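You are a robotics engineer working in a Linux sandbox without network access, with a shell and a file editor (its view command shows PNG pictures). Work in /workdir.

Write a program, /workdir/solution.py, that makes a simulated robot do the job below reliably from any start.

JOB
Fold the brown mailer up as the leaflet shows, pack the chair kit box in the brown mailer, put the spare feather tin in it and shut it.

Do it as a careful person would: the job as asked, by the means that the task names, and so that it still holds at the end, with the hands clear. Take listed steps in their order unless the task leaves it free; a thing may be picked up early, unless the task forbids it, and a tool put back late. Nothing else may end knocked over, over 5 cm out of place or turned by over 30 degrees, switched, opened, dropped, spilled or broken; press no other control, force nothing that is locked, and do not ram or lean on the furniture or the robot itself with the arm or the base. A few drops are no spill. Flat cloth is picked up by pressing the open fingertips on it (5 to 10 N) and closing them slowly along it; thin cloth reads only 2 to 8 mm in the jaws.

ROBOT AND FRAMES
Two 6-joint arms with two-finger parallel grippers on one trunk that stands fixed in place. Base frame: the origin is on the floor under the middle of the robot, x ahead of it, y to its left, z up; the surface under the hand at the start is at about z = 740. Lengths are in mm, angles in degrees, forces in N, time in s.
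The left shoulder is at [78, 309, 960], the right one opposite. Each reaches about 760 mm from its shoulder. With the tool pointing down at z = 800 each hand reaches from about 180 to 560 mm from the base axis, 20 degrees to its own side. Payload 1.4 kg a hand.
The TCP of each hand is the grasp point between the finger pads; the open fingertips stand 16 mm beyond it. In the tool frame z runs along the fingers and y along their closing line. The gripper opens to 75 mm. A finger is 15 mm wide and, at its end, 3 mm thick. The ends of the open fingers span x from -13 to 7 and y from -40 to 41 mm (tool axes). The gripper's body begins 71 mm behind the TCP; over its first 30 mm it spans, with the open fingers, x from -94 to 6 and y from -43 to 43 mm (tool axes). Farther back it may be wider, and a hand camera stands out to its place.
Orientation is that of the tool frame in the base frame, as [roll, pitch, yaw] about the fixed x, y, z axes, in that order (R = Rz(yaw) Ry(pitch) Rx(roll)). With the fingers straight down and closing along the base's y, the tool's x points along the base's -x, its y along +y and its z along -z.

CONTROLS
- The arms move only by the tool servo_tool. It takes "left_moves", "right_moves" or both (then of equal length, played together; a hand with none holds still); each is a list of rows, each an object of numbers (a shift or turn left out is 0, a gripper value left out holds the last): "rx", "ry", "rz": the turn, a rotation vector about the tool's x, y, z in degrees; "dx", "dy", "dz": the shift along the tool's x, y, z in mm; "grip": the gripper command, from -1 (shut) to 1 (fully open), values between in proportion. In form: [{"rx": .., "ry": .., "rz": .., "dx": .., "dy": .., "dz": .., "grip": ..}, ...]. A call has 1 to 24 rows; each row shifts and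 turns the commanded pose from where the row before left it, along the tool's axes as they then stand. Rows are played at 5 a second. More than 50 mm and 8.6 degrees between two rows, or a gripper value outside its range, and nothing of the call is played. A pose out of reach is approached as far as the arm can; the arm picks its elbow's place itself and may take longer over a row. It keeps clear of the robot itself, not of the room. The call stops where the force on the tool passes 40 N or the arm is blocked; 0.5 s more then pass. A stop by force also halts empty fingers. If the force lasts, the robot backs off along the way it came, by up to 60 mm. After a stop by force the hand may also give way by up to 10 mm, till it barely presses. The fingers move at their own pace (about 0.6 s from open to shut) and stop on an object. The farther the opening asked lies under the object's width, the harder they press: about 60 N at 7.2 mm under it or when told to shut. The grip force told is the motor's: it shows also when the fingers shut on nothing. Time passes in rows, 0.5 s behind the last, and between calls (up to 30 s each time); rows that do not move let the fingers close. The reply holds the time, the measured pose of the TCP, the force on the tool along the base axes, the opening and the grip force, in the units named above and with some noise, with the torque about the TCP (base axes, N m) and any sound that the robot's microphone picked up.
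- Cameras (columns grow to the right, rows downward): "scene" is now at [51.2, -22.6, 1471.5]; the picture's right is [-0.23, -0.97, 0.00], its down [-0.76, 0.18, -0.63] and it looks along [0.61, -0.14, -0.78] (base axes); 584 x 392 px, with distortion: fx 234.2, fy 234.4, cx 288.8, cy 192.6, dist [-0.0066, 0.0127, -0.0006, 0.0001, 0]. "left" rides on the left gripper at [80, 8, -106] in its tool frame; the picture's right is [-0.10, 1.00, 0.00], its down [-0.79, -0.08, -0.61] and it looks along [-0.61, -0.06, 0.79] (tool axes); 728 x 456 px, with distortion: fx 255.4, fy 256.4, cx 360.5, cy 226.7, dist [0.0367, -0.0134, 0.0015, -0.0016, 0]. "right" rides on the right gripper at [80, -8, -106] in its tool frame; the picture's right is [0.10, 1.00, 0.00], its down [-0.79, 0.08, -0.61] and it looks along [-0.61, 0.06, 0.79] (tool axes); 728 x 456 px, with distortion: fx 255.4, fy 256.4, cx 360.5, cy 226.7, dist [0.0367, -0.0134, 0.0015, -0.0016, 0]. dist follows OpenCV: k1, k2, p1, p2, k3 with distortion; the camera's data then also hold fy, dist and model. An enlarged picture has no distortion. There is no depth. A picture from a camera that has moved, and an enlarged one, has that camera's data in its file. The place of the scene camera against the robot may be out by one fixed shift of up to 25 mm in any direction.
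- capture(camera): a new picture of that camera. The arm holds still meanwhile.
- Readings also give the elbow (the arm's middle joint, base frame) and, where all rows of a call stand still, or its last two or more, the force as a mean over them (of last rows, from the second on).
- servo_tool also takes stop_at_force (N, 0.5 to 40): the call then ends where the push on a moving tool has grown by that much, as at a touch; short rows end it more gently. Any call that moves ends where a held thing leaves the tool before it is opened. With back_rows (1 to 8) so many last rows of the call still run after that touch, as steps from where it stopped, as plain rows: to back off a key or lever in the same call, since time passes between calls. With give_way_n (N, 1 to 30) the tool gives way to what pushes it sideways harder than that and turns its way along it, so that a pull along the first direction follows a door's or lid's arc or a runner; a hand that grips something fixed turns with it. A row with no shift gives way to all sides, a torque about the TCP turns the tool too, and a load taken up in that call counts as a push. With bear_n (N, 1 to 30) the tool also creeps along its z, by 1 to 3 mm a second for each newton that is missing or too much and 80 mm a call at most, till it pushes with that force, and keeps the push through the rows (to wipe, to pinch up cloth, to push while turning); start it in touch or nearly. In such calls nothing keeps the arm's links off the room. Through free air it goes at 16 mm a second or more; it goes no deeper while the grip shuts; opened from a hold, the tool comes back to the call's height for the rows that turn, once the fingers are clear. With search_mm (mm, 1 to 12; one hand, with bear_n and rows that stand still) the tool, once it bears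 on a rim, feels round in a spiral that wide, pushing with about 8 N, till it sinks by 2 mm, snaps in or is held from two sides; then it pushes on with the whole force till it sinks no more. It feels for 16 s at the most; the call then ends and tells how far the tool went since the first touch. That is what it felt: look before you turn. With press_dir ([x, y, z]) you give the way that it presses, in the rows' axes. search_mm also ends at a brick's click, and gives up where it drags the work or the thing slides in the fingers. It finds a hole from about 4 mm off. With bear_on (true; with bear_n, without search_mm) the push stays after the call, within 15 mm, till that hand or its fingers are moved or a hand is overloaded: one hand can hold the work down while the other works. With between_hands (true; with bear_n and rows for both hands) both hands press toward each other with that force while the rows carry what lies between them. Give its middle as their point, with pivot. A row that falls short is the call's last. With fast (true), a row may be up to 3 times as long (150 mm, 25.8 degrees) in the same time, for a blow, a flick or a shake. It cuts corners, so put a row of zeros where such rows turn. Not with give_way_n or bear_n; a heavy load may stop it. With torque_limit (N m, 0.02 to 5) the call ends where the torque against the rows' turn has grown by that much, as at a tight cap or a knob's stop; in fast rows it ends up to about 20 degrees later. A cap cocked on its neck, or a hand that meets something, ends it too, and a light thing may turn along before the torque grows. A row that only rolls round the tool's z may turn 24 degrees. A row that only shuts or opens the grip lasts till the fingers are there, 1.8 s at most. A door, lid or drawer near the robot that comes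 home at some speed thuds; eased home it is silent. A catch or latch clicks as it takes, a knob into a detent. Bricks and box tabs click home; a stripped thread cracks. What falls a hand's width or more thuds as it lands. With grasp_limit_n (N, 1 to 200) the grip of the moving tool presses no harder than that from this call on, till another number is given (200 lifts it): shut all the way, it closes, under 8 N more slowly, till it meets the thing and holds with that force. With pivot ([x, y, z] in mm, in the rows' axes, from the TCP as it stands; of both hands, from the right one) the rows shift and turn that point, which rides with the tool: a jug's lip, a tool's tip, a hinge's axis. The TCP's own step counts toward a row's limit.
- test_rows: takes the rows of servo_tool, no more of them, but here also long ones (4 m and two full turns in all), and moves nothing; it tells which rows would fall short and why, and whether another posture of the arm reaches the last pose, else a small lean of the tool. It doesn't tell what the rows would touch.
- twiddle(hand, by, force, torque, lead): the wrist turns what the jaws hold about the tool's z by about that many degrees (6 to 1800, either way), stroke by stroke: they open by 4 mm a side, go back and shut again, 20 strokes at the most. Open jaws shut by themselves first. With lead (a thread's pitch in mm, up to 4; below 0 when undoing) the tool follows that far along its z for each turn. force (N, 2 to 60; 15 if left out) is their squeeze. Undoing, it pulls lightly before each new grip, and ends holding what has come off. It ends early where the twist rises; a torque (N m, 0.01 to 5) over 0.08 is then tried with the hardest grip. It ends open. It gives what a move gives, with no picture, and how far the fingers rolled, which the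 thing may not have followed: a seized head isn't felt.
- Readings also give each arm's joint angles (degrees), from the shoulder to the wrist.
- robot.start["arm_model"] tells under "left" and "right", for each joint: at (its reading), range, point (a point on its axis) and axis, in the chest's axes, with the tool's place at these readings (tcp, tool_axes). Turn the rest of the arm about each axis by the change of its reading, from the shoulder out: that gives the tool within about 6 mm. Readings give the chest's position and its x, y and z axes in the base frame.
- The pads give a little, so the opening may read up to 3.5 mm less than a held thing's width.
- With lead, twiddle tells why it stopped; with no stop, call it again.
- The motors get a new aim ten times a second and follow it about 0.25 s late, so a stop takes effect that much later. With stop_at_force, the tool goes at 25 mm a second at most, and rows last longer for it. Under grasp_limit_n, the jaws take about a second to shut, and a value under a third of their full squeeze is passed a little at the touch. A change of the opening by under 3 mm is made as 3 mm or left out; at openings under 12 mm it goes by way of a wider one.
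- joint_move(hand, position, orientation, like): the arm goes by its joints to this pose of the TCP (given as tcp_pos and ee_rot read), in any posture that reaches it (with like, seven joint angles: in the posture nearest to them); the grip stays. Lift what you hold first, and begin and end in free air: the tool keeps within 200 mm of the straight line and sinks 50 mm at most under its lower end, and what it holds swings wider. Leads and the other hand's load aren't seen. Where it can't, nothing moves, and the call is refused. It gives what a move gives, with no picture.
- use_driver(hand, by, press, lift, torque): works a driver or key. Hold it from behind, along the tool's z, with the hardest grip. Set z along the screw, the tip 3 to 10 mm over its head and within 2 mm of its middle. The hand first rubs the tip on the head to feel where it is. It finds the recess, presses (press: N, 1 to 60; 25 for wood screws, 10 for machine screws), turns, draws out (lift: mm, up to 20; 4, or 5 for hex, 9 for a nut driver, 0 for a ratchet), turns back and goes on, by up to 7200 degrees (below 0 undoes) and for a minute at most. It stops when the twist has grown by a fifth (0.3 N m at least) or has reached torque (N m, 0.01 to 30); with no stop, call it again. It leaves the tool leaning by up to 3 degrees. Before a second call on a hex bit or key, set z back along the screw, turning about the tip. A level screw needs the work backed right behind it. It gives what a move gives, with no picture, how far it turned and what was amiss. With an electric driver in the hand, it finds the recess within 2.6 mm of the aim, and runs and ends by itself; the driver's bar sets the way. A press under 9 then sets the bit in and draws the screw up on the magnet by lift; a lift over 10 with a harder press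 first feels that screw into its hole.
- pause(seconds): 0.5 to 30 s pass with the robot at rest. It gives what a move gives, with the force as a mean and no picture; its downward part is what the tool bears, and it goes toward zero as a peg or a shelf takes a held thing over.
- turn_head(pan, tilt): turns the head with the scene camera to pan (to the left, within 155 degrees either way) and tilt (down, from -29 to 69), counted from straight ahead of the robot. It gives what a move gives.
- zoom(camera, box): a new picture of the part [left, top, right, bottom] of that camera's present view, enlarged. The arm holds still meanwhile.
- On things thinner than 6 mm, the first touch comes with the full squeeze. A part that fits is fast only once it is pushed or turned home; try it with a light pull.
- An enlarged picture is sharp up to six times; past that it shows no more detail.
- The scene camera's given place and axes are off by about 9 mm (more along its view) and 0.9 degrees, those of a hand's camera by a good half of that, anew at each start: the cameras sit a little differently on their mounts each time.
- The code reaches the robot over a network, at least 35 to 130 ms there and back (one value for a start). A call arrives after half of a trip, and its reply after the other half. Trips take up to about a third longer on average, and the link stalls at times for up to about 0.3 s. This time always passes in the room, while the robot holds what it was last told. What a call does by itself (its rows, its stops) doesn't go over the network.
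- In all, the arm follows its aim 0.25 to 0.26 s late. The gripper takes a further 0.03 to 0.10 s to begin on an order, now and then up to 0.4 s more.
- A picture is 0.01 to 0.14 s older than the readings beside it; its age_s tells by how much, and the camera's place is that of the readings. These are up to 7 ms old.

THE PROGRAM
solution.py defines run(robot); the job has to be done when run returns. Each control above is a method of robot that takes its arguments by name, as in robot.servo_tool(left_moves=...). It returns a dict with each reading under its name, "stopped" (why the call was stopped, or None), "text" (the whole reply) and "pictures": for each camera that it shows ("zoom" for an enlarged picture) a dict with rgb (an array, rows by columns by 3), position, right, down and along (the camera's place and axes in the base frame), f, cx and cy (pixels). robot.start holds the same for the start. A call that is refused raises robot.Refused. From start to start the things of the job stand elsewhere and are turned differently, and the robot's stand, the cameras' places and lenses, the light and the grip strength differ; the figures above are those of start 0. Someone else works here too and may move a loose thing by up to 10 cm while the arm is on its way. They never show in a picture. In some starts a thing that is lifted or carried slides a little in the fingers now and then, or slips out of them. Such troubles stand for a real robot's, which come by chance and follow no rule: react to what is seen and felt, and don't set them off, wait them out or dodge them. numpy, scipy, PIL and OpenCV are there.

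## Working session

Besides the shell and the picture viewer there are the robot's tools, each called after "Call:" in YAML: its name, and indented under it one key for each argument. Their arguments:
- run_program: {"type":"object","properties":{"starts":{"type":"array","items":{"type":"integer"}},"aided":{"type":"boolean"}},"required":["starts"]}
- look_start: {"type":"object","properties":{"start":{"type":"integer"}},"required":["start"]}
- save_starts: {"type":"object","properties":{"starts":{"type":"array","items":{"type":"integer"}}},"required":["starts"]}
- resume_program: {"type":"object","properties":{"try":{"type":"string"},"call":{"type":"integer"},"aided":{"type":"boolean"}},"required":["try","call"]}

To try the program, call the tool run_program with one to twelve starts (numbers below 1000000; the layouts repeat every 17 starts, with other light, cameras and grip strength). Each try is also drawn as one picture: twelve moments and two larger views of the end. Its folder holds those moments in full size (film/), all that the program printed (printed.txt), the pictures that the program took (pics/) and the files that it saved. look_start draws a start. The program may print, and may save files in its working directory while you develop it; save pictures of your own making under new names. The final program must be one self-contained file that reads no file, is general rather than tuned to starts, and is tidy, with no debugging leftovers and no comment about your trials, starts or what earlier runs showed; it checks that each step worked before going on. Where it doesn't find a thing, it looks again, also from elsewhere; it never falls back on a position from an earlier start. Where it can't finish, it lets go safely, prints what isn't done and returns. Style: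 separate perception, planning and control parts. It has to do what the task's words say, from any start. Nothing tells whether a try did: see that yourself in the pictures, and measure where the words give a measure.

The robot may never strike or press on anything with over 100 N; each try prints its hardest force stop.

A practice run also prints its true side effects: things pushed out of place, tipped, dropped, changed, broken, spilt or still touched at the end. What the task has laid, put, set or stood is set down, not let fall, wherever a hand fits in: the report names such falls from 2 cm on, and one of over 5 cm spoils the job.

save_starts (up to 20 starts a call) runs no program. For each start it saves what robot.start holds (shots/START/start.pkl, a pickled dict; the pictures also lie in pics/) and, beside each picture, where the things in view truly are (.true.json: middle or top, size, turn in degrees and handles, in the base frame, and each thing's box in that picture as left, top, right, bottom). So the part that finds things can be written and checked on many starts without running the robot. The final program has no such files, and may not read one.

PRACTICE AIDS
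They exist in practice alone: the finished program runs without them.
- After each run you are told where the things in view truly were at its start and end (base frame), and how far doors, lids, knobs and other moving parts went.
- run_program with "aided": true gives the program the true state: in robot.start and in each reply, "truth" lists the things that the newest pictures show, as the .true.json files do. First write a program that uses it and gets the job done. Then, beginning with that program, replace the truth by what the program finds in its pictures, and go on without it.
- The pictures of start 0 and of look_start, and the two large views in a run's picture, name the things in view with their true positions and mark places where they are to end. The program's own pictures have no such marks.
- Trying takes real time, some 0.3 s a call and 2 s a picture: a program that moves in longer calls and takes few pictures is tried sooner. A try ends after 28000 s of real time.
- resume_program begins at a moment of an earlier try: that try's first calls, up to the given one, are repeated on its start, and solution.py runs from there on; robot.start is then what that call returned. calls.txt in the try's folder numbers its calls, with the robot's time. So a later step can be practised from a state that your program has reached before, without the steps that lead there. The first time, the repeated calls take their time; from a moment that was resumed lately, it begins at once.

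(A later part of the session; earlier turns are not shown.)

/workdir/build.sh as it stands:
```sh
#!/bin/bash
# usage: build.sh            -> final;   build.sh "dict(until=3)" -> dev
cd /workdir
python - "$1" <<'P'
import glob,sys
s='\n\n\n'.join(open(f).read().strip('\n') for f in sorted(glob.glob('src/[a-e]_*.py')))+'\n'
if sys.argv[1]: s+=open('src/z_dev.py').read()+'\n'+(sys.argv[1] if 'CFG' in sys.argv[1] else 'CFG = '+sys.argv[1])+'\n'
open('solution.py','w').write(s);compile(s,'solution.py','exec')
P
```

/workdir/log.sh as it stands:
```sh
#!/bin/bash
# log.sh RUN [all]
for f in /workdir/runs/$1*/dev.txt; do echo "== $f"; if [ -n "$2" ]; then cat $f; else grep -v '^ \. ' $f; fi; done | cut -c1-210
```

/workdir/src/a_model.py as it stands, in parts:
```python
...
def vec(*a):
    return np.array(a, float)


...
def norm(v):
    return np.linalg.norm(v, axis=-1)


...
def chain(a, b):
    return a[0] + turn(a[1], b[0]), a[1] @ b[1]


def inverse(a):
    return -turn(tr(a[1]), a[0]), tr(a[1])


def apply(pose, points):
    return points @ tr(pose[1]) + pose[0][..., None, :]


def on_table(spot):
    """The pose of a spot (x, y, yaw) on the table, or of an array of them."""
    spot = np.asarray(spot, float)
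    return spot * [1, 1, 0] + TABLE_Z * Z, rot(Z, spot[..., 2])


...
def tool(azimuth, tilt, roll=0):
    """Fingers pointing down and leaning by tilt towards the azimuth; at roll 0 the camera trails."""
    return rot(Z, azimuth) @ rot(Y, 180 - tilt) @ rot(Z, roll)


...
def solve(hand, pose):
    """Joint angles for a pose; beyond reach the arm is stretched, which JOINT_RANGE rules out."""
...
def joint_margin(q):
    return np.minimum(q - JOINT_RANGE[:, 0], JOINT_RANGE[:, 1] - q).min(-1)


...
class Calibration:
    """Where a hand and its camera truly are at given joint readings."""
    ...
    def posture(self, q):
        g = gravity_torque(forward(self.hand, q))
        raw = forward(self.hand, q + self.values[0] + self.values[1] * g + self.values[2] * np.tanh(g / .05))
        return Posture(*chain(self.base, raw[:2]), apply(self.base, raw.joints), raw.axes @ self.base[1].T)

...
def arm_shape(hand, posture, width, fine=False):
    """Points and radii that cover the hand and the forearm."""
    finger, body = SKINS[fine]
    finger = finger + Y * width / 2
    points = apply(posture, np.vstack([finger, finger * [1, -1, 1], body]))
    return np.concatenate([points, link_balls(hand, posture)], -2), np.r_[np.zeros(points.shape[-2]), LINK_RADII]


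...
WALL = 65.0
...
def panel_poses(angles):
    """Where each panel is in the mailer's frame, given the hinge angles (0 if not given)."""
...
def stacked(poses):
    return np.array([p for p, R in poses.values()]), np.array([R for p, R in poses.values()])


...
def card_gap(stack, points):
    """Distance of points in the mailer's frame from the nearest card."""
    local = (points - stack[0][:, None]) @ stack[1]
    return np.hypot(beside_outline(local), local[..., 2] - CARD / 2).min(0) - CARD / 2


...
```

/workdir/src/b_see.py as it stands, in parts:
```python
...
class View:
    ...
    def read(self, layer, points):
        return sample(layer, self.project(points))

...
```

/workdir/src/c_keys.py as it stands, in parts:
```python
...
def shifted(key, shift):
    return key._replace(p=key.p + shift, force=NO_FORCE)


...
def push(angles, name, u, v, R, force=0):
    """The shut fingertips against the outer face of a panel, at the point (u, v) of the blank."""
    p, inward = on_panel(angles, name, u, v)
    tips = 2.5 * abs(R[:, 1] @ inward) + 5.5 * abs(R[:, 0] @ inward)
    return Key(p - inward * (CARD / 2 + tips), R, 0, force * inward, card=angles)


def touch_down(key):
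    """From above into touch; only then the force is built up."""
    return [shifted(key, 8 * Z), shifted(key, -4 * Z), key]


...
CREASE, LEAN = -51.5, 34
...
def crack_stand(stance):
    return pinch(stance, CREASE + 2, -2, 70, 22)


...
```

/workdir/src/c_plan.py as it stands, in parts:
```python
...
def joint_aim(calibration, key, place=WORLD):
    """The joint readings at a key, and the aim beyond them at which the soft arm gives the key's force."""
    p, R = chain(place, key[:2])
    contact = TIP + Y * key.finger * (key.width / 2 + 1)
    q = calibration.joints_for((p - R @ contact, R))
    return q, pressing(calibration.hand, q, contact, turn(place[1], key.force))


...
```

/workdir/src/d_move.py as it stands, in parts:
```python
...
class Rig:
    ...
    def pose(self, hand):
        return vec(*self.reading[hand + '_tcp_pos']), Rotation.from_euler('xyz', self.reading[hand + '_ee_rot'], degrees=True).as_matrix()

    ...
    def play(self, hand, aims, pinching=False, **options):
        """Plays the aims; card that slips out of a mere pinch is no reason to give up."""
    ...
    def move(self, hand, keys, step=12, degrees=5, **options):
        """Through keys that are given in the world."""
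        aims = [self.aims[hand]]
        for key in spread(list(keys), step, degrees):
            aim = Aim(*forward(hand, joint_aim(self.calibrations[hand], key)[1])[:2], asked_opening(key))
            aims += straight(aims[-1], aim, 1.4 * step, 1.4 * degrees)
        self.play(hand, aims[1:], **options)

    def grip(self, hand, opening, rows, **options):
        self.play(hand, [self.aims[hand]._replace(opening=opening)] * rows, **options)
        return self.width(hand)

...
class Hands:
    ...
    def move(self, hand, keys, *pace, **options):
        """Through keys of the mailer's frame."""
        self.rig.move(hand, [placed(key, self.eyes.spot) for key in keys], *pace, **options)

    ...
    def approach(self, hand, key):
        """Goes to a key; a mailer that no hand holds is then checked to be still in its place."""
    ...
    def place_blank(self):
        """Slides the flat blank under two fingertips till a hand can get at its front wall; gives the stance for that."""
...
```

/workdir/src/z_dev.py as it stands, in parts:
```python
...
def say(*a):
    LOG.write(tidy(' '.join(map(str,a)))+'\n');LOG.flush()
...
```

```bash
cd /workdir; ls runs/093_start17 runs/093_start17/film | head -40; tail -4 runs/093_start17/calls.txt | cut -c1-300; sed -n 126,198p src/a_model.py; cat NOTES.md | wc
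```

```text
runs/093_start17:
calls.txt
dev.txt
film
film.png
pics
printed.txt
solution.py
states.pkl

runs/093_start17/film:
00_0s.png
01_6s.png
02_7s.png
03_21s.png
04_27s.png
05_33s.png
06_42s.png
07_49s.png
08_58s.png
09_72s.png
10_79s.png
11_80s.png
61 75.4 s servo_tool
62 75.5 s zoom
63 78.8 s servo_tool
64 79.7 s servo_tool
TIP = vec(0.5, 0, 16)
JOINT_RANGE = np.array([[-148, 173], [-88, 118], [26, 168], [-88, 88], [2, 178], [-118, 118]], float)
JOINT_STIFFNESS = vec(85, 70, 75, 18, 19, 20)
FLANGE = vec(44, 0, 166.3)
TOOL_AXES = np.array([[0, 0, 1], [0, 1, 0], [-1, 0, 0]], float)
UPPER_ARM, FOREARM = 264, np.hypot(245, 60)
Posture = namedtuple('Posture', 'p R joints axes')


def shoulder(hand):
    return vec(60, 300 * SIDE[hand], 960)


def forward(hand, q):
    """The tool's pose and the joints' places and axes; q may be an array of joint vectors."""
    s = SIDE[hand]
    R1 = rot(Z, -s * q[..., 0])
    R2, R3 = R1 @ rot(Y, q[..., 1]), R1 @ rot(Y, q[..., 1] + q[..., 2] - 90)
    R4 = R3 @ rot(Y, q[..., 3])
    R5 = R4 @ rot(Z, s * (q[..., 4] - 90))
    R = R5 @ rot(X, -s * q[..., 5]) @ TOOL_AXES
    p2 = shoulder(hand) + R1 @ [20, 0, 0]
    p3 = p2 + R2 @ [0, 0, UPPER_ARM]
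    p4 = p3 + R3 @ [245, 0, 60]
    p5 = p4 + R4 @ [74, 0, 0]
    pitch = R1[..., 1]
    return Posture(p5 + R @ FLANGE, R, np.stack([p2 - R1 @ [20, 0, 0], p2, p3, p4, p5, p5], -2),
                   np.stack([-s * R1[..., 2], pitch, pitch, pitch, s * R4[..., 2], -s * R5[..., 0]], -2))


def solve(hand, pose):
    """Joint angles for a pose; beyond reach the arm is stretched, which JOINT_RANGE rules out."""
    s, (p, R) = SIDE[hand], pose
    w = p - R @ FLANGE - shoulder(hand)
    pan = np.degrees(np.arctan2(w[..., 1], w[..., 0]))
    z = turn(rot(Z, -pan), R[..., 2])
    yaw = np.degrees(np.arcsin(np.clip(z[..., 1], -1, 1)))
    dip = np.degrees(np.arctan2(-z[..., 2], z[..., 0]))
    out, up = np.hypot(w[..., 0], w[..., 1]) - 20 - 74 * cosd(dip), w[..., 2] + 74 * sind(dip)
    d = np.hypot(out, up)
    inner = np.degrees(np.arccos(np.clip((UPPER_ARM ** 2 + FOREARM ** 2 - d * d) / (2 * UPPER_ARM * FOREARM), -1, 1)))
    lift = np.degrees(np.arccos(np.clip((UPPER_ARM ** 2 + d * d - FOREARM ** 2) / (2 * UPPER_ARM * d), -1, 1)))
    q2 = np.degrees(np.arctan2(out, up)) - lift
    q3 = 180 - inner + np.degrees(np.arctan2(60, 245))
    roll = tr(rot(Z, pan) @ rot(Y, dip) @ rot(Z, yaw)) @ R @ TOOL_AXES.T
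    q6 = -s * np.degrees(np.arctan2(roll[..., 2, 1], roll[..., 1, 1]))
    return np.stack([-s * pan, q2, q3, wrap(dip - q2 - q3 + 90), 90 + s * yaw, q6], -1)


def joint_margin(q):
    return np.minimum(q - JOINT_RANGE[:, 0], JOINT_RANGE[:, 1] - q).min(-1)


def levers(posture, point):
    """How a point of the tool moves with each joint, in metres per radian."""
    return np.cross(posture.axes, point[..., None, :] - posture.joints) / 1000


def gravity_torque(posture):
    J, torque = posture.joints, 0
    links = [(1.47, (J[..., 1, :] + J[..., 2, :]) / 2), (0.98, (J[..., 2, :] + J[..., 3, :]) / 2),
             (0.47, (J[..., 3, :] + J[..., 4, :]) / 2), (0.4, J[..., 4, :]), (0.7, posture.p + posture.R @ [-40, 0, -85])]
    for last, (mass, centre) in enumerate(links, 1):
        torque = torque - 9.81 * mass * levers(posture, centre)[..., 2] * (np.arange(6) <= last)
    return torque


def pressing(hand, q, contact, force):
    """The joint aim at which the soft arm, held at q, pushes with that force at the tool's point."""
    posture = forward(hand, q)
    return q + np.degrees(turn(levers(posture, posture.p + posture.R @ contact), force) / JOINT_STIFFNESS)


     59    1825   10783
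```

```bash
cd /workdir; cat > work/x1.py <<'E'
def show(job,h,tag=''):
    P=inverse(on_table(job.eyes.spot));c=job.rig.calibrations[h];a=chain(P,c.posture(solve(h,job.rig.pose(h)))[:2])
    say(tag,'z',(100*a[1][:,2]).round(),'y',(100*a[1][:,1]).round(),'q',solve(h,job.rig.pose(h)),'gf',job.rig.reading[h+'_gripper_force'],'T',job.rig.reading[h+'_ft_torque'])
def test(job):
    stance=job.hands.place_blank();say(stance)
    hand,stand=stance.hand,crack_stand(stance)
    job.hands.approach(hand,shifted(stand,40*Z));show(job,hand,'above')
    for k in touch_down(stand):
        job.hands.move(hand,[k],7);show(job,hand,'td')
    for w in (67,64,61,58):
        job.rig.grip(hand,w,2,grasp_limit_n=28);show(job,hand,w)
CFG=dict(resume=('093_start17',60),test=test)
E
./build.sh "$(cat work/x1.py)"
```

```text
(no output)
```

Call:
resume_program:
  try: "093_start17"
  call: 60
  aided: true

```text
start 17: the program ran to its end; ended at 84 s after 9 calls; force stops 0; side effects: mailer front is still touched; picture: runs/094_start17/film.png
truly, at the start (base frame, mm): brown mailer middle [408.0, -193.0, 741.0], turned -100.0 degrees; chair kit box middle [512.0, 184.0, 751.0], turned -18.0 degrees; brown mailer inside top [412.0, -193.0, 743.0], turned -100.0 degrees; spare feather tin middle [347.0, 88.0, 749.0], turned -21.0 degrees; brown mailer front wall middle [326.0, -178.0, 741.0], turned to 0.0 degrees (shut 90.0, open 0.0); brown mailer right front ear middle [306.0, -299.0, 741.0], turned to -0.0 degrees (shut 90.0, open 0.0); brown mailer right outer wall middle [384.0, -327.0, 741.0], turned to -0.0 degrees (shut 90.0, open 0.0); brown mailer right wall top middle [378.0, -362.0, 741.0], turned to -0.0 degrees (shut 90.0, open 0.0);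 brown mailer left front ear middle [349.0, -58.0, 741.0], turned to -0.0 degrees (shut 90.0, open 0.0); brown mailer back wall middle [491.0, -208.0, 741.0], turned to -0.0 degrees (shut 90.0, open 0.0); brown mailer right back ear middle [468.0, -328.0, 741.0], turned to 0.0 degrees (shut 90.0, open 0.0); brown mailer right inner wall middle [372.0, -396.0, 741.0], turned to -0.0 degrees (shut 90.0, open 0.0); brown mailer left outer wall middle [433.0, -59.0, 741.0], turned to -0.0 degrees (shut 90.0, open 0.0); brown mailer left wall top middle [439.0, -24.0, 741.0], turned to -0.0 degrees (shut 90.0, open 0.0); brown mailer left back ear middle [511.0, -87.0, 741.0], turned to 0.0 degrees (shut 90.0, open 0.0); brown mailer lid middle [572.0, -222.0, 741.0], turned to -0.0 degrees (shut 90.0, open 0.0)
truly, at the end (base frame, mm): brown mailer middle [409.0, -193.0, 742.0], turned -100.0 degrees; chair kit box middle [512.0, 184.0, 751.0], turned -18.0 degrees; brown mailer inside top [413.0, -193.0, 743.0], turned -100.0 degrees; spare feather tin middle [347.0, 88.0, 749.0], turned -21.0 degrees; brown mailer right front ear middle [306.0, -299.0, 742.0], turned to 0.1 degrees (shut 90.0, open 0.0); brown mailer front wall middle [327.0, -178.0, 742.0], turned to 0.4 degrees (shut 90.0, open 0.0); brown mailer right outer wall middle [384.0, -327.0, 742.0], turned to 0.0 degrees (shut 90.0, open 0.0); brown mailer right wall top middle [378.0, -362.0, 742.0], turned to -0.0 degrees (shut 90.0, open 0.0); brown mailer right inner wall middle [372.0, -396.0, 742.0], turned to -0.0 degrees (shut 90.0, open 0.0); brown mailer right back ear middle [468.0, -328.0, 742.0], turned to 0.0 degrees (shut 90.0, open 0.0); brown mailer back wall middle [492.0, -208.0,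 742.0], turned to -0.1 degrees (shut 90.0, open 0.0); brown mailer left front ear middle [350.0, -57.0, 742.0], turned to 0.0 degrees (shut 90.0, open 0.0); brown mailer left outer wall middle [433.0, -59.0, 742.0], turned to 0.2 degrees (shut 90.0, open 0.0); brown mailer left wall top middle [440.0, -24.0, 742.0], turned to -0.0 degrees (shut 90.0, open 0.0); brown mailer left back ear middle [512.0, -87.0, 742.0], turned to 0.0 degrees (shut 90.0, open 0.0); brown mailer right lid wing middle [552.0, -336.0, 742.0], turned to 0.0 degrees (shut 90.0, open 0.0)
truly, parts that move: brown mailer front wall turns from 90 (shut) to 0 (open) degrees: 0 at the start, 0 to 0.4 on the way, 0.4 at the end; brown mailer right front ear turns from 90 (shut) to 0 (open) degrees: -0 at the start, -0 to 0.1 on the way, 0.1 at the end; brown mailer right outer wall turns from 90 (shut) to 0 (open) degrees: -0 at the start, -0 to 0.1 on the way, 0 at the end; brown mailer right wall top turns from 90 (shut) to 0 (open) degrees: -0 at the start, -0 to -0 on the way, -0 at the end; brown mailer left front ear turns from 90 (shut) to 0 (open) degrees: -0 at the start, -0 to -0 on the way, 0 at the end; brown mailer back wall turns from 90 (shut) to 0 (open) degrees: -0 at the start, -0.1 to -0 on the way, -0.1 at the end; brown mailer right back ear turns from 90 (shut) to 0 (open) degrees: 0 at the start, 0 to 0 on the way, 0 at the end; brown mailer right inner wall turns from 90 (shut) to 0 (open) degrees: -0 at the start, -0 to -0 on the way, -0 at the end
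```

```bash
cd /workdir; ./log.sh 094 all
```

```text
== /workdir/runs/094_start17/dev.txt
Stance(hand='right', v=-60, tilt=10, roll=180)
  61 approach r 10 tip [-84 -59 44] lead [-2 -1 -1] 0.4 F [4 -1 -2] w 70.1
 look 62 0.71 [419 -189 -10] e[0.8 0 0 ] 
above z [4 18 -98] y [100 -0 4] q [-2.7 11.9 141 25.9 78.6 95.3] gf 0.0 T [-0.03, 0.02, 0.03]
  63 test r 4 tip [-85 -60 11] lead [-0 0 -1] 0.3 F [-0 -0 1] w 70.1
td z [4 18 -98] y [100 -0 4] q [-2.9 19 143.2 16.9 78.5 95.2] gf 0.1 T [-0.04, 0.04, -0.01]
  64 test r 2 tip [-85 -60 3] lead [-1 -0 -4] 0.3 F [-3 -1 7] w 69.8
td z [4 18 -98] y [100 -0 4] q [-2.9 21.2 143.4 14.5 78.4 95.2] gf 0.0 T [-0.15, -0.13, -0.11]
  65 test r 6 tip [-90 -62 -1] lead [-47 -21 -25] 11.1 F [-3 -3 25] w 69.8
td z [3 18 -98] y [100 -0 3] q [-3.1 21.6 144 14.1 78.5 94.9] gf 0.0 T [-0.5, -1.17, -0.21]
  66 test r 2 tip [-88 -61 -0] lead [-49 -21 -25] 11.5 F [-2 -2 24] w 66.7
67 z [3 18 -98] y [100 -1 3] q [-3.4 21.7 143.9 13.9 78.1 94.9] gf 0.0 T [-0.43, -0.94, -0.14]
  67 test r 2 tip [-88 -61 0] lead [-49 -21 -26] 11.7 F [-1 -3 24] w 65.0
64 z [3 18 -98] y [100 -1 3] q [-3.4 21.6 144.1 13.6 78.1 94.9] gf 8.2 T [-0.41, -0.94, -0.13]
  68 test r 2 tip [-87 -61 0] lead [-49 -22 -26] 11.8 F [-2 -2 23] w 63.6
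61 z [3 18 -98] y [100 0 3] q [-3.4 21.7 143.9 13.8 78 94.5] gf 15.3 T [-0.41, -0.89, -0.08]
  69 test r 2 tip [-89 -61 -0] lead [-48 -22 -26] 11.6 F [-2 -3 24] w 60.5
58 z [3 19 -98] y [100 1 3] q [-3.4 21.8 143.9 14.1 77.9 94.2] gf 12.3 T [-0.47, -1.03, -0.09]
```

```bash
cd /workdir; python - <<'E'
import re
def sub(f,a,b,n=1):
    s=open(f).read();assert s.count(a)>=1,a;open(f,'w').write(s.replace(a,b) if n==0 else s.replace(a,b,n))
sub('src/d_move.py','''    def grip(self, hand, opening, rows, **options):
        self.play(hand, [self.aims[hand]._replace(opening=opening)] * rows, **options)
''','''    def grip(self, hand, openings, **options):
        self.play(hand, [self.aims[hand]._replace(opening=opening) for opening in openings], **options)
''')
for f in ('src/d_move.py','src/e_job.py'):
    s=open(f).read()
    s=re.sub(r"grip\((hand|clamp\.hand|'left'), ([^,]+), (\d)",r"grip(\1, [\2] * \3",s);open(f,'w').write(s)
sub('src/e_job.py',"[WALL - 4.5] * 4","WALL + np.repeat([1.8, -1.4, -4.6], 2)")
E
cat > work/ed.py <<'E'
def sub(f,a,b,n=1):
    f='/workdir/src/'+f;s=open(f).read();assert s.count(a)>=1,('missing',a[:60]);assert n==0 or s.count(a)==1,('many',a[:60]);open(f,'w').write(s.replace(a,b))
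E
grep -n "\.grip(" src/*.py | cut -c1-170; ./build.sh "dict(resume=('093_start19',114),fails=0,until=7)"
```

```text
src/d_move.py:193:        if not 1 < self.rig.grip(clamp.hand, [0] * 3) < clamp.key.width + 5:
src/d_move.py:277:        if abs(self.rig.grip('left', [0] * 6, grasp_limit_n=GRIP_FORCE[name]) - SIZES[name][1] + 1) > 4:
src/d_move.py:285:        self.rig.grip('left', [free.width] * 3)
src/e_job.py:69:            self.rig.grip(hand, WALL + np.repeat([1.8, -1.4, -4.6], 2), grasp_limit_n=28)
src/e_job.py:70:            keys = crack_keys(stance, self.rig.grip(hand, [0] * 2, grasp_limit_n=10), lean)
src/e_job.py:73:            self.rig.grip(hand, [stand.width] * 2)
src/e_job.py:165:        self.rig.grip(hand, [0] * 3, pinching=True, grasp_limit_n=22)
src/e_job.py:180:        if self.rig.grip('left', [0] * 5, grasp_limit_n=30) < 1:
src/e_job.py:186:        self.rig.grip('left', [45] * 3)
```

Call:
resume_program:
  try: "093_start19"
  call: 114
  aided: true

```text
start 19: the program ran to its end; ended at 344 s after 41 calls; force stops 0; side effects: none; picture: runs/095_start19/film.png
truly, at the start (base frame, mm): brown mailer middle [306.0, -139.0, 741.0], turned -99.0 degrees; chair kit box middle [374.0, 238.0, 751.0], turned 49.0 degrees; brown mailer inside top [310.0, -140.0, 743.0], turned -99.0 degrees; spare feather tin middle [234.0, 107.0, 749.0], turned 80.0 degrees; brown mailer left inner wall middle [338.0, 65.0, 741.0], turned to 0.0 degrees (shut 90.0, open 0.0); brown mailer left wall top middle [332.0, 31.0, 741.0], turned to 0.0 degrees (shut 90.0, open 0.0); brown mailer left outer wall middle [327.0, -5.0, 741.0], turned to 0.0 degrees (shut 90.0, open 0.0); brown mailer left front ear middle [243.0, -5.0, 741.0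], turned to -0.0 degrees (shut 90.0, open 0.0); brown mailer left back ear middle [406.0, -31.0, 741.0], turned to 0.0 degrees (shut 90.0, open 0.0); brown mailer front wall middle [223.0, -126.0, 741.0], turned to -0.0 degrees (shut 90.0, open 0.0); brown mailer back wall middle [389.0, -152.0, 741.0], turned to -0.0 degrees (shut 90.0, open 0.0); brown mailer right outer wall middle [285.0, -273.0, 741.0], turned to -0.0 degrees (shut 90.0, open 0.0); brown mailer right front ear middle [206.0, -247.0, 742.0], turned to 0.0 degrees (shut 90.0, open 0.0); brown mailer left lid wing middle [488.0, -50.0, 741.0], turned to 0.0 degrees (shut 90.0, open 0.0); mailer leaflet middle [580.0, 190.0, 873.0], turned -92.0 degrees; brown mailer right back ear middle [369.0, -273.0, 742.0], turned to 0.0 degrees (shut 90.0, open 0.0)
truly, at the end (base frame, mm): brown mailer middle [332.0, -155.0, 741.0], turned -84.0 degrees; chair kit box middle [374.0, 238.0, 751.0], turned 49.0 degrees; brown mailer inside top [336.0, -154.0, 743.0], turned -84.0 degrees; spare feather tin middle [234.0, 107.0, 749.0], turned 80.0 degrees; brown mailer right front ear middle [264.0, -284.0, 753.0], turned to -0.0 degrees (shut 90.0, open 0.0); brown mailer front wall middle [251.0, -162.0, 754.0], turned to 22.2 degrees (shut 90.0, open 0.0); brown mailer right outer wall middle [345.0, -290.0, 742.0], turned to 0.2 degrees (shut 90.0, open 0.0); brown mailer right lid wing middle [371.0, -267.0, 851.0], turned to -0.0 degrees (shut 90.0, open 0.0); brown mailer right back ear middle [400.0, -270.0, 773.0], turned to -17.4 degrees (shut 90.0, open 0.0); brown mailer right wall top middle [348.0, -326.0, 742.0], turned to -0.0 degrees (shut 90.0, open 0.0); brown mailer back wall middle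 [382.0, -150.0, 774.0], turned to 92.1 degrees (shut 90.0, open 0.0); brown mailer lid middle [359.0, -152.0, 852.0], turned to 23.3 degrees (shut 90.0, open 0.0); brown mailer right inner wall middle [352.0, -360.0, 742.0], turned to -0.0 degrees (shut 90.0, open 0.0); brown mailer tuck flap middle [326.0, -155.0, 923.0], turned to -1.1 degrees (shut 90.0, open 0.0); brown mailer left front ear middle [240.0, -40.0, 753.0], turned to 0.0 degrees (shut 90.0, open 0.0); brown mailer left lid wing middle [348.0, -37.0, 851.0], turned to -0.1 degrees (shut 90.0, open 0.0)
truly, parts that move: brown mailer left inner wall turns from 90 (shut) to 0 (open) degrees: 0 at the start, 0 to 0.4 on the way, 0.3 at the end; brown mailer left wall top turns from 90 (shut) to 0 (open) degrees: 0 at the start, -0.1 to 1.7 on the way, 1.3 at the end; brown mailer left outer wall turns from 90 (shut) to 0 (open) degrees: 0 at the start, -0.1 to 1.6 on the way, -0 at the end; brown mailer left front ear turns from 90 (shut) to 0 (open) degrees: -0 at the start, -0 to -0 on the way, 0 at the end; brown mailer left back ear turns from 90 (shut) to 0 (open) degrees: 0 at the start, -37.4 to 0.9 on the way, -17.4 at the end; brown mailer front wall turns from 90 (shut) to 0 (open) degrees: -0 at the start, -0 to 126.4 on the way, 22.2 at the end; brown mailer back wall turns from 90 (shut) to 0 (open) degrees: -0 at the start, -0 to 150.7 on the way, 92.1 at the end; brown mailer right outer wall turns from 90 (shut) to 0 (open) degrees: -0 at the start, -0 to 0.4 on the way, 0.2 at the end
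3 4 GAVE UP trouble the fingers missed the wall
[349 -146 6] e[0.1 1 -0.4] fr71(22) ba109(92) li-1(23) tu2(-1) lfe-2 lbe-19? lw-10(-0) rbe-38(-17) rw-13(-0)
```

```bash
cd /workdir; ./log.sh 095 all
```

```text
== /workdir/runs/095_start19/dev.txt
STEP 3 fold the back wall up call 114 t=None real 249
 take 114 ('left', 'front', 45, 20, 0)
  115 park r 17 tip [-63 -369 240] lead [-1 1 2] 0.4 F [-3 3 -3] w 74.8
 look 116 0.68 [348 -152 -7] e[-0.2 0.4 -0.1] fr71
 good 117 kit [388 245 49] 0.93 e[1.4 -1.6 -0.7]
 good 117 tin [249 113 0] 0.81 e[1.2 -0.8 -0 ]
  118 approach l 21 tip [-61 43 89] lead [1 2 -2] 0.4 F [-1 2 1] w 57.0
 look 119 0.55 [348 -152 -7] e[-0.2 -0.4 -0.1] fr71
  120 take l 19 tip [-50 42 35] lead [-1 3 -3] 0.6 F [-2 1 1] w 2.3
  121 take l 3 tip [-50 42 35] lead [-1 3 -3] 0.6 F [-1 1 1] w 2.3
  122 take l 5 tip [-51 43 34] lead [-11 17 -26] 4.3 F [-5 6 9] w 2.3
 look 123 0.62 [349 -154 -8] e[-0.4 -0 -0.4] fr90
  124 approach r 11 tip [204 -163 46] lead [-1 1 0] 0.4 F [3 -3 -2] w 17.7
  125 lever_under_lid l 8 tip [-63 58 95] lead [1 -3 4] 1.1 F [3 -3 -1] w 2.3
  126 lever_under_lid r 11 tip [258 -50 18] lead [-0 0 -2] 0.2 F [-2 -0 1] w 0.0
  127 lever_under_lid l 4 tip [-54 47 38] lead [-2 -1 -3] 0.6 F [-6 7 1] w 2.3
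  128 let_go l 19 tip [-62 47 84] lead [0 -1 3] 0.6 F [-1 2 -2] w 57.3
 look 129 0.49 [359 -148 -4] e[1.3 -2.1 0.1] fr70 ba9(2) li-1(2)
  130 press_on l 2 tip [-19 19 110] lead [0 -0 -2] 0.2 F [-3 3 -2] w 21.2
  131 press_on l 2 tip [-20 20 50] lead [2 0 -2] 0.1 F [-1 1 2] w 0.7
  132 press_on l 14 tip [-20 20 1] lead [-40 62 -78] 14.4 F [-1 1 23] w 0.7
  134 lever_under_lid r 31 tip [231 -47 91] lead [0 -1 -1] 0.3 F [-1 -1 3] w 0.0
  135 lift_off l 11 tip [-18 19 82] lead [-0 1 6] 0.8 F [-4 3 -2] w 0.7
 look 138 0.19/0.14/0.32/0.42/0.37 [348 -147 6] e[1.1 -0.8 -0.2] fr71 ba33 li-4(1) lw0
  139 press_on l 13 tip [-0 157 47] lead [0 1 1] 0.5 F [3 -2 -1] w 0.7
  140 press_on l 12 tip [-1 158 1] lead [-32 53 -54] 13.3 F [3 1 22] w 0.0
  142 fold_back_wall r 32 tip [-39 -49 55] lead [2 -8 -17] 4.4 F [-1 -2 9] w 0.0
  143 fold_back_wall r 7 tip [-44 -49 40] lead [20 -13 -45] 10.9 F [-1 -9 23] w 0.0
  145 fold_back_wall r 23 tip [103 -125 193] lead [-0 -2 -0] 0.4 F [-2 5 -0] w 0.0
  146 lift_off l 10 tip [-3 157 86] lead [3 1 2] 0.7 F [3 -0 -2] w 0.7
  147 park l 15 tip [-61 685 243] lead [-0 1 1] 0.5 F [-1 -2 -2] w 0.7
 look 148 0.41 [349 -146 6] e[-0.1 1 -0.5] fr71(22) ba110(92) li-1(23) lfe-2? lbe-20(-17) lw-11(-0) rbe-37(-17) rw-14(-0)
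STEP 4 fold the right front ear in call 148 t=326.8 real 414
 take 148 ('right', 'front', 62, 26, 180)
  149 park r 12 tip [-147 -349 239] lead [-2 -1 3] 0.4 F [0 1 -2] w 0.0
 look 150 0.42 [349 -147 6] e[-0.1 0.2 -0.5] fr71(22) ba109? li-1(23) tu2(-1) lfe-2? lbe-19? lw-10? rbe-38(-17) rw-13(-0)
 good 151 kit [388 245 50] 0.93 e[1.4 -1.6 0.3]
 good 151 tin [249 113 0] 0.82 e[1.2 -0.8 -0 ]
  152 approach r 9 tip [-58 -63 87] lead [-3 1 -0] 0.3 F [2 -2 -0] w 57.7
 look 153 0.37 [349 -146 6] e[0.1 1 -0.4] fr71(22) ba109(92) li-1(23) tu2(-1) lfe-2 lbe-19? lw-10(-0) rbe-38(-17) rw-13(-0)
  154 take r 19 tip [-51 -62 32] lead [-0 -0 -0] 0.3 F [0 -0 -0] w 0.0
  155 take r 3 tip [-51 -62 32] lead [-0 -0 -0] 0.3 F [-0 0 1] w 0.0
TROUBLE 155 the fingers missed the wall ['prepare', 'g', 'take']
ers missed the wall

During handling of the above exception, another exception occurred:

Traceback (most recent call last):
 File "solution.py", line 2156, in run
 if not job.attempt(wrap_step(i,steps[i])): print('FAILED',steps[i].title);break
 ~~~~~~~~~~~^^^^^^^^^^^^^^^^^^^^^^^
 File "solution.py", line 1836, in attempt
 step.action()
 ~~~~~~~~~~~^^
 File "solution.py", line 2150, in action
 if fails>CFG.get('fails',99): raise SystemExit('trouble %s'%e)
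 ^^^^^^^^^^^^^^^^^^^^^^^^^^^^^^^^
SystemExit: trouble the fingers missed the wall

END 155 343.5 real 433
```

View /workdir/runs/095_start19/film.png

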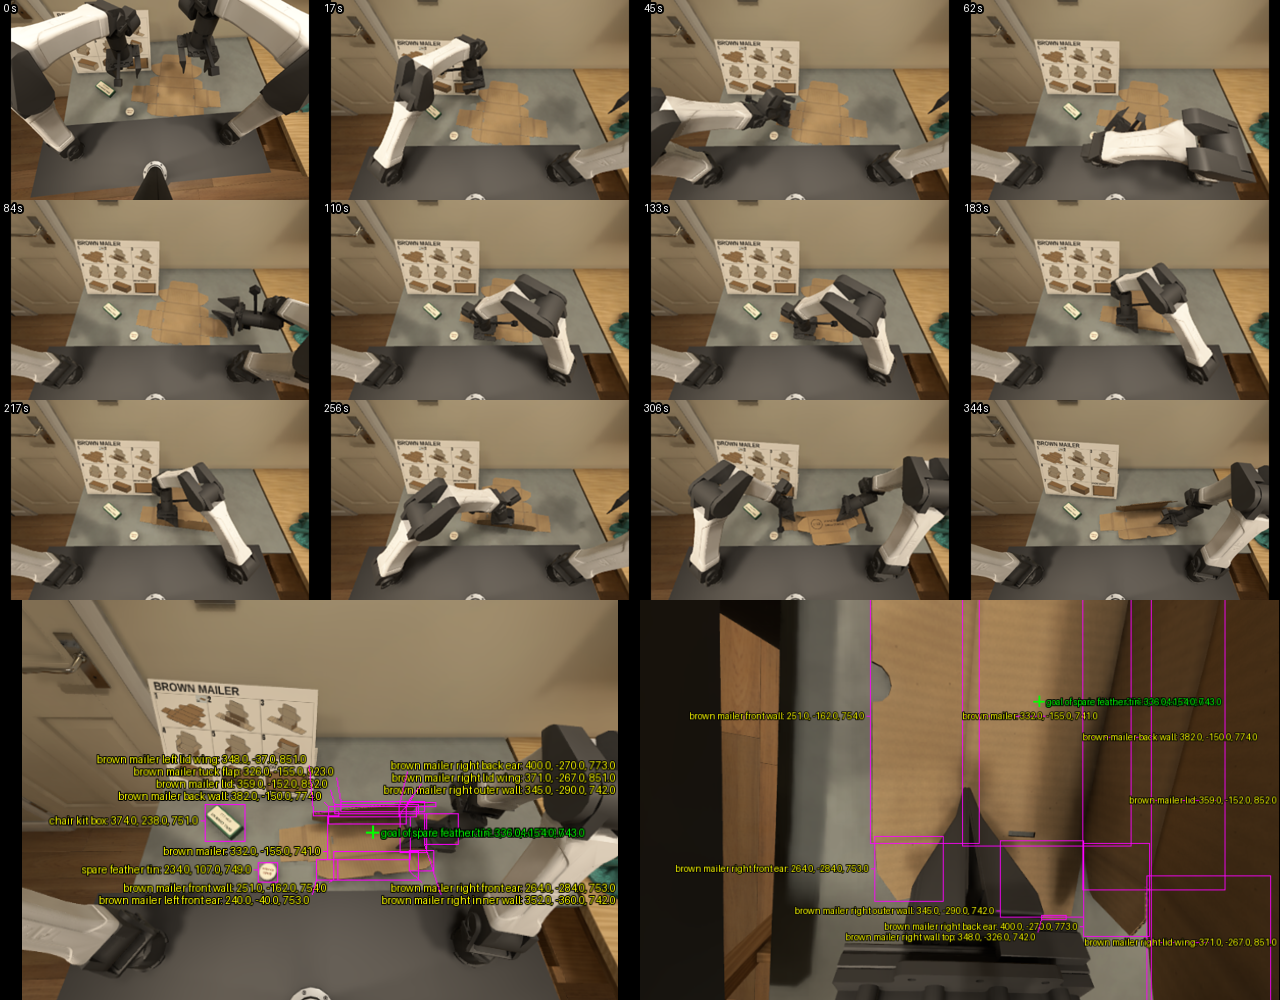

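```bash
cd /workdir; grep -l "172" runs/0[4-7]*_start5/solution.py | tr '\n' ' '; f=$(grep -l "(172," runs/0[4-7]*_start5/solution.py | tail -1); echo $f; sed -n '/^def run/,$p' $f | cut -c1-260 | head -60; tail -25 $(dirname $f)/printed.txt | cut -c1-220
```

```text
runs/050_start5/solution.py runs/065_start5/solution.py runs/065_start5/solution.py
def run(robot):
    B=Bot2(robot,M5);B.restore('052');h='right';L='left';B.M=(np.array([340,-144,740.]),rot(Z,1))
    def key(a,r,F):
        R=tool(88,36,90);p,m=pushpt(dict(bw=a),'bw',(51.5+r,-55),R);return p,R,F*m
    for k in((150,78,4),(158,68,6),(166,62,8),(172,60,11)):
        B.play({h:fposes(B,h,[key(*k)],8)});B.rep(h);B.look(k[0]);B.save()
    wait(B,h,10);B.look('held')
    B.play({h:fposes(B,h,[key(160,66,0),key(140,85,0)]+[rod(*k[:-1],0) for k in ROD[7:3:-1]+[(72,)+ROD[3][1:]]],25)});t,R=B.tip(h);B.mv(h,[t-90*R[:,2]]);B.look('back');B.save()
    robot.pause(seconds=10);B.look('10s')
 r tip [ -8.4 -47.5  51.6] cmd [-27.3 -57.   38.3] F [ 3.5 -1.   5.1] w 0.0 []
150 M[340.0, -144.0, 741.0] -89.0 t0 lwt=1 liw=0 lbe=-10 l=8 rlwg=14 lfe=-1 bw=141 fw=75 llwg=1 rbe=-10 rfe=-1
 r tip [-11.1 -47.2  45.3] cmd [-27.6 -58.7  21. ] F [-0.8 -3.1 12.4] w 0.0 []
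158 M[340.0, -144.0, 741.0] -89.0 t0 lwt=1 liw=0 lbe=-17 l=12 rlwg=10 bw=145 lfe=-1 fw=72 llwg=1 rbe=-17 rfe=-1
 r tip [-12.1 -46.3  39.5] cmd [-26.3 -60.7   6.7] F [-1.  -6.1 19.9] w 0.0 []
166 M[340.0, -144.0, 741.0] -89.0 t0 lwt=1 liw=0 lbe=-24 l=13 rlwg=7 bw=148 llwg=1 lfe=-1 fw=62 rbe=-24 rfe=-1
 r tip [-13.7 -46.3  35.2] cmd [-27.1 -63.7  -5.1] F [-0.  -5.8 23.4] w 0.0 []
172 M[340.0, -144.0, 741.0] -89.0 t0 lwt=1 liw=0 lbe=-32 l=15 rlwg=7 bw=150 llwg=1 rbe=-32 fw=52 lfe=-1 rfe=-1
held M[340.0, -144.0, 741.0] -89.0 t0 lwt=1 liw=0 lbe=-58 l=7 rlwg=7 bw=157 rbe=-58 llwg=1 fw=46 lfe=-1 rfe=-1
back M[339.0, -145.0, 741.0] -89.0 t0 lwt=1 liw=0 lbe=-29 lfe=-1 rlwg=11 llwg=1 tf=1 l=2 rbe=-29 bw=91 fw=59
10s M[339.0, -145.0, 741.0] -89.0 t0 lwt=1 liw=0 lbe=-29 lfe=-1 rlwg=11 llwg=1 tf=1 l=2 rbe=-29 bw=91 fw=59
```

```bash
cd /workdir/work; cat load.py | cut -c1-200 | head -20; cat > t2.py <<'E'
exec(open('load.py').read()); exec(open('lay.py').read())
cal=Calibration('right')
for a,d in ((120,160),(124,130),(128,105),(132,80),(136,70),(142,66)):
    o=[]
    for az,tilt,roll in ((88,50,90),(88,42,90),(88,36,90),(100,42,95),(110,42,100),(120,42,110)):
        k=push({'back':a},'back',-CREASE+d,-55,tool(az,tilt,roll),2)
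        for spot in (vec(342,-140,0),):
            q,aim=joint_aim(cal,k,on_table(spot));pts,rad=arm_shape('right',cal.posture(q),0,True);loc=apply(inverse(on_table(spot)),pts)
            far=norm(loc-k.p)>30
            g=(card_gap(stacked(panel_poses({'back':a,'front':70})),loc)-rad)[far].min()
            o.append('%3.0f/%2.0f'%(g,joint_margin(aim)))
    print(a,d,o)
E
timeout 100 python t2.py
```

```text
import sys,pickle,glob,time,warnings,json
warnings.simplefilter('ignore')
for f in sorted(glob.glob('/workdir/src/[a-e]_*.py')): exec(compile(open(f).read(),f,'exec'))
np.set_printoptions(precision=1,suppress=True,linewidth=190)
def saveims(ims,cols=3,name='/workdir/work/m1.png'):
    h=max(i.shape[0] for i in ims);w=max(i.shape[1] for i in ims)
    ims=[np.pad(np.clip(np.nan_to_num(i),0,255).astype(np.uint8),((0,h-i.shape[0]),(0,w-i.shape[1]),(0,0))) for i in ims];ims+=[ims[0]*0]*(-len(ims)%cols)
    cv2.imwrite(name,np.vstack([np.hstack(ims[i:i+cols]) for i in range(0,len(ims),cols)])[...,::-1])
def pname(n):
    w=n.replace('brown mailer','').split();s={'left':1,'right':-1}.get(w[0]);r=' '.join(w[1:] if s else w)
    r={'front wall':'front','back wall':'back','tuck flap':'tuck','outer wall':'outer','wall top':'top','inner wall':'inner','lid wing':'wing'}.get(r,r)
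    return (r,s) if s else r
def tangles(truth): return {pname(t['name']):t['now'] for t in truth if 'now' in t}
def short(n): return n if isinstance(n,str) else 'rl'[n[1]>0]+''.join(w[0] for w in n[0].split())
def overlay(ev,spot,angles):
    im=ev.view.rgb*(.6+.4*ev.clear[...,None]);s=ev.rim(spot,angles);px=ev.view.project(apply(on_table(spot),s[0][0]))
    for p,w,r,b in zip(px,s[3][0],s[4][0],s[5][0]):
        if w>0 and r and ev.view.shows(p): im[int(round(p[1])),int(round(p[0]))]=(0,255,255) if b else (255,0,0)
    return im
120 160 ['  9/38', ' 11/39', ' 12/38', ' 15/28', ' 19/20', ' 22/13']
124 130 ['  9/39', ' 12/45', ' 14/45', ' 17/34', ' 20/25', ' 23/18']
128 105 [' 11/39', ' 14/46', ' 16/47', ' 18/38', ' 21/29', ' 23/21']
132 80 [' 12/39', ' 15/46', ' 17/48', ' 19/41', ' 22/32', ' 24/23']
136 70 [' 13/39', ' 16/46', ' 18/48', ' 20/43', ' 22/33', ' 24/24']
142 66 [' 14/39', ' 18/47', ' 20/47', ' 20/45', ' 22/35', ' 23/26']
```

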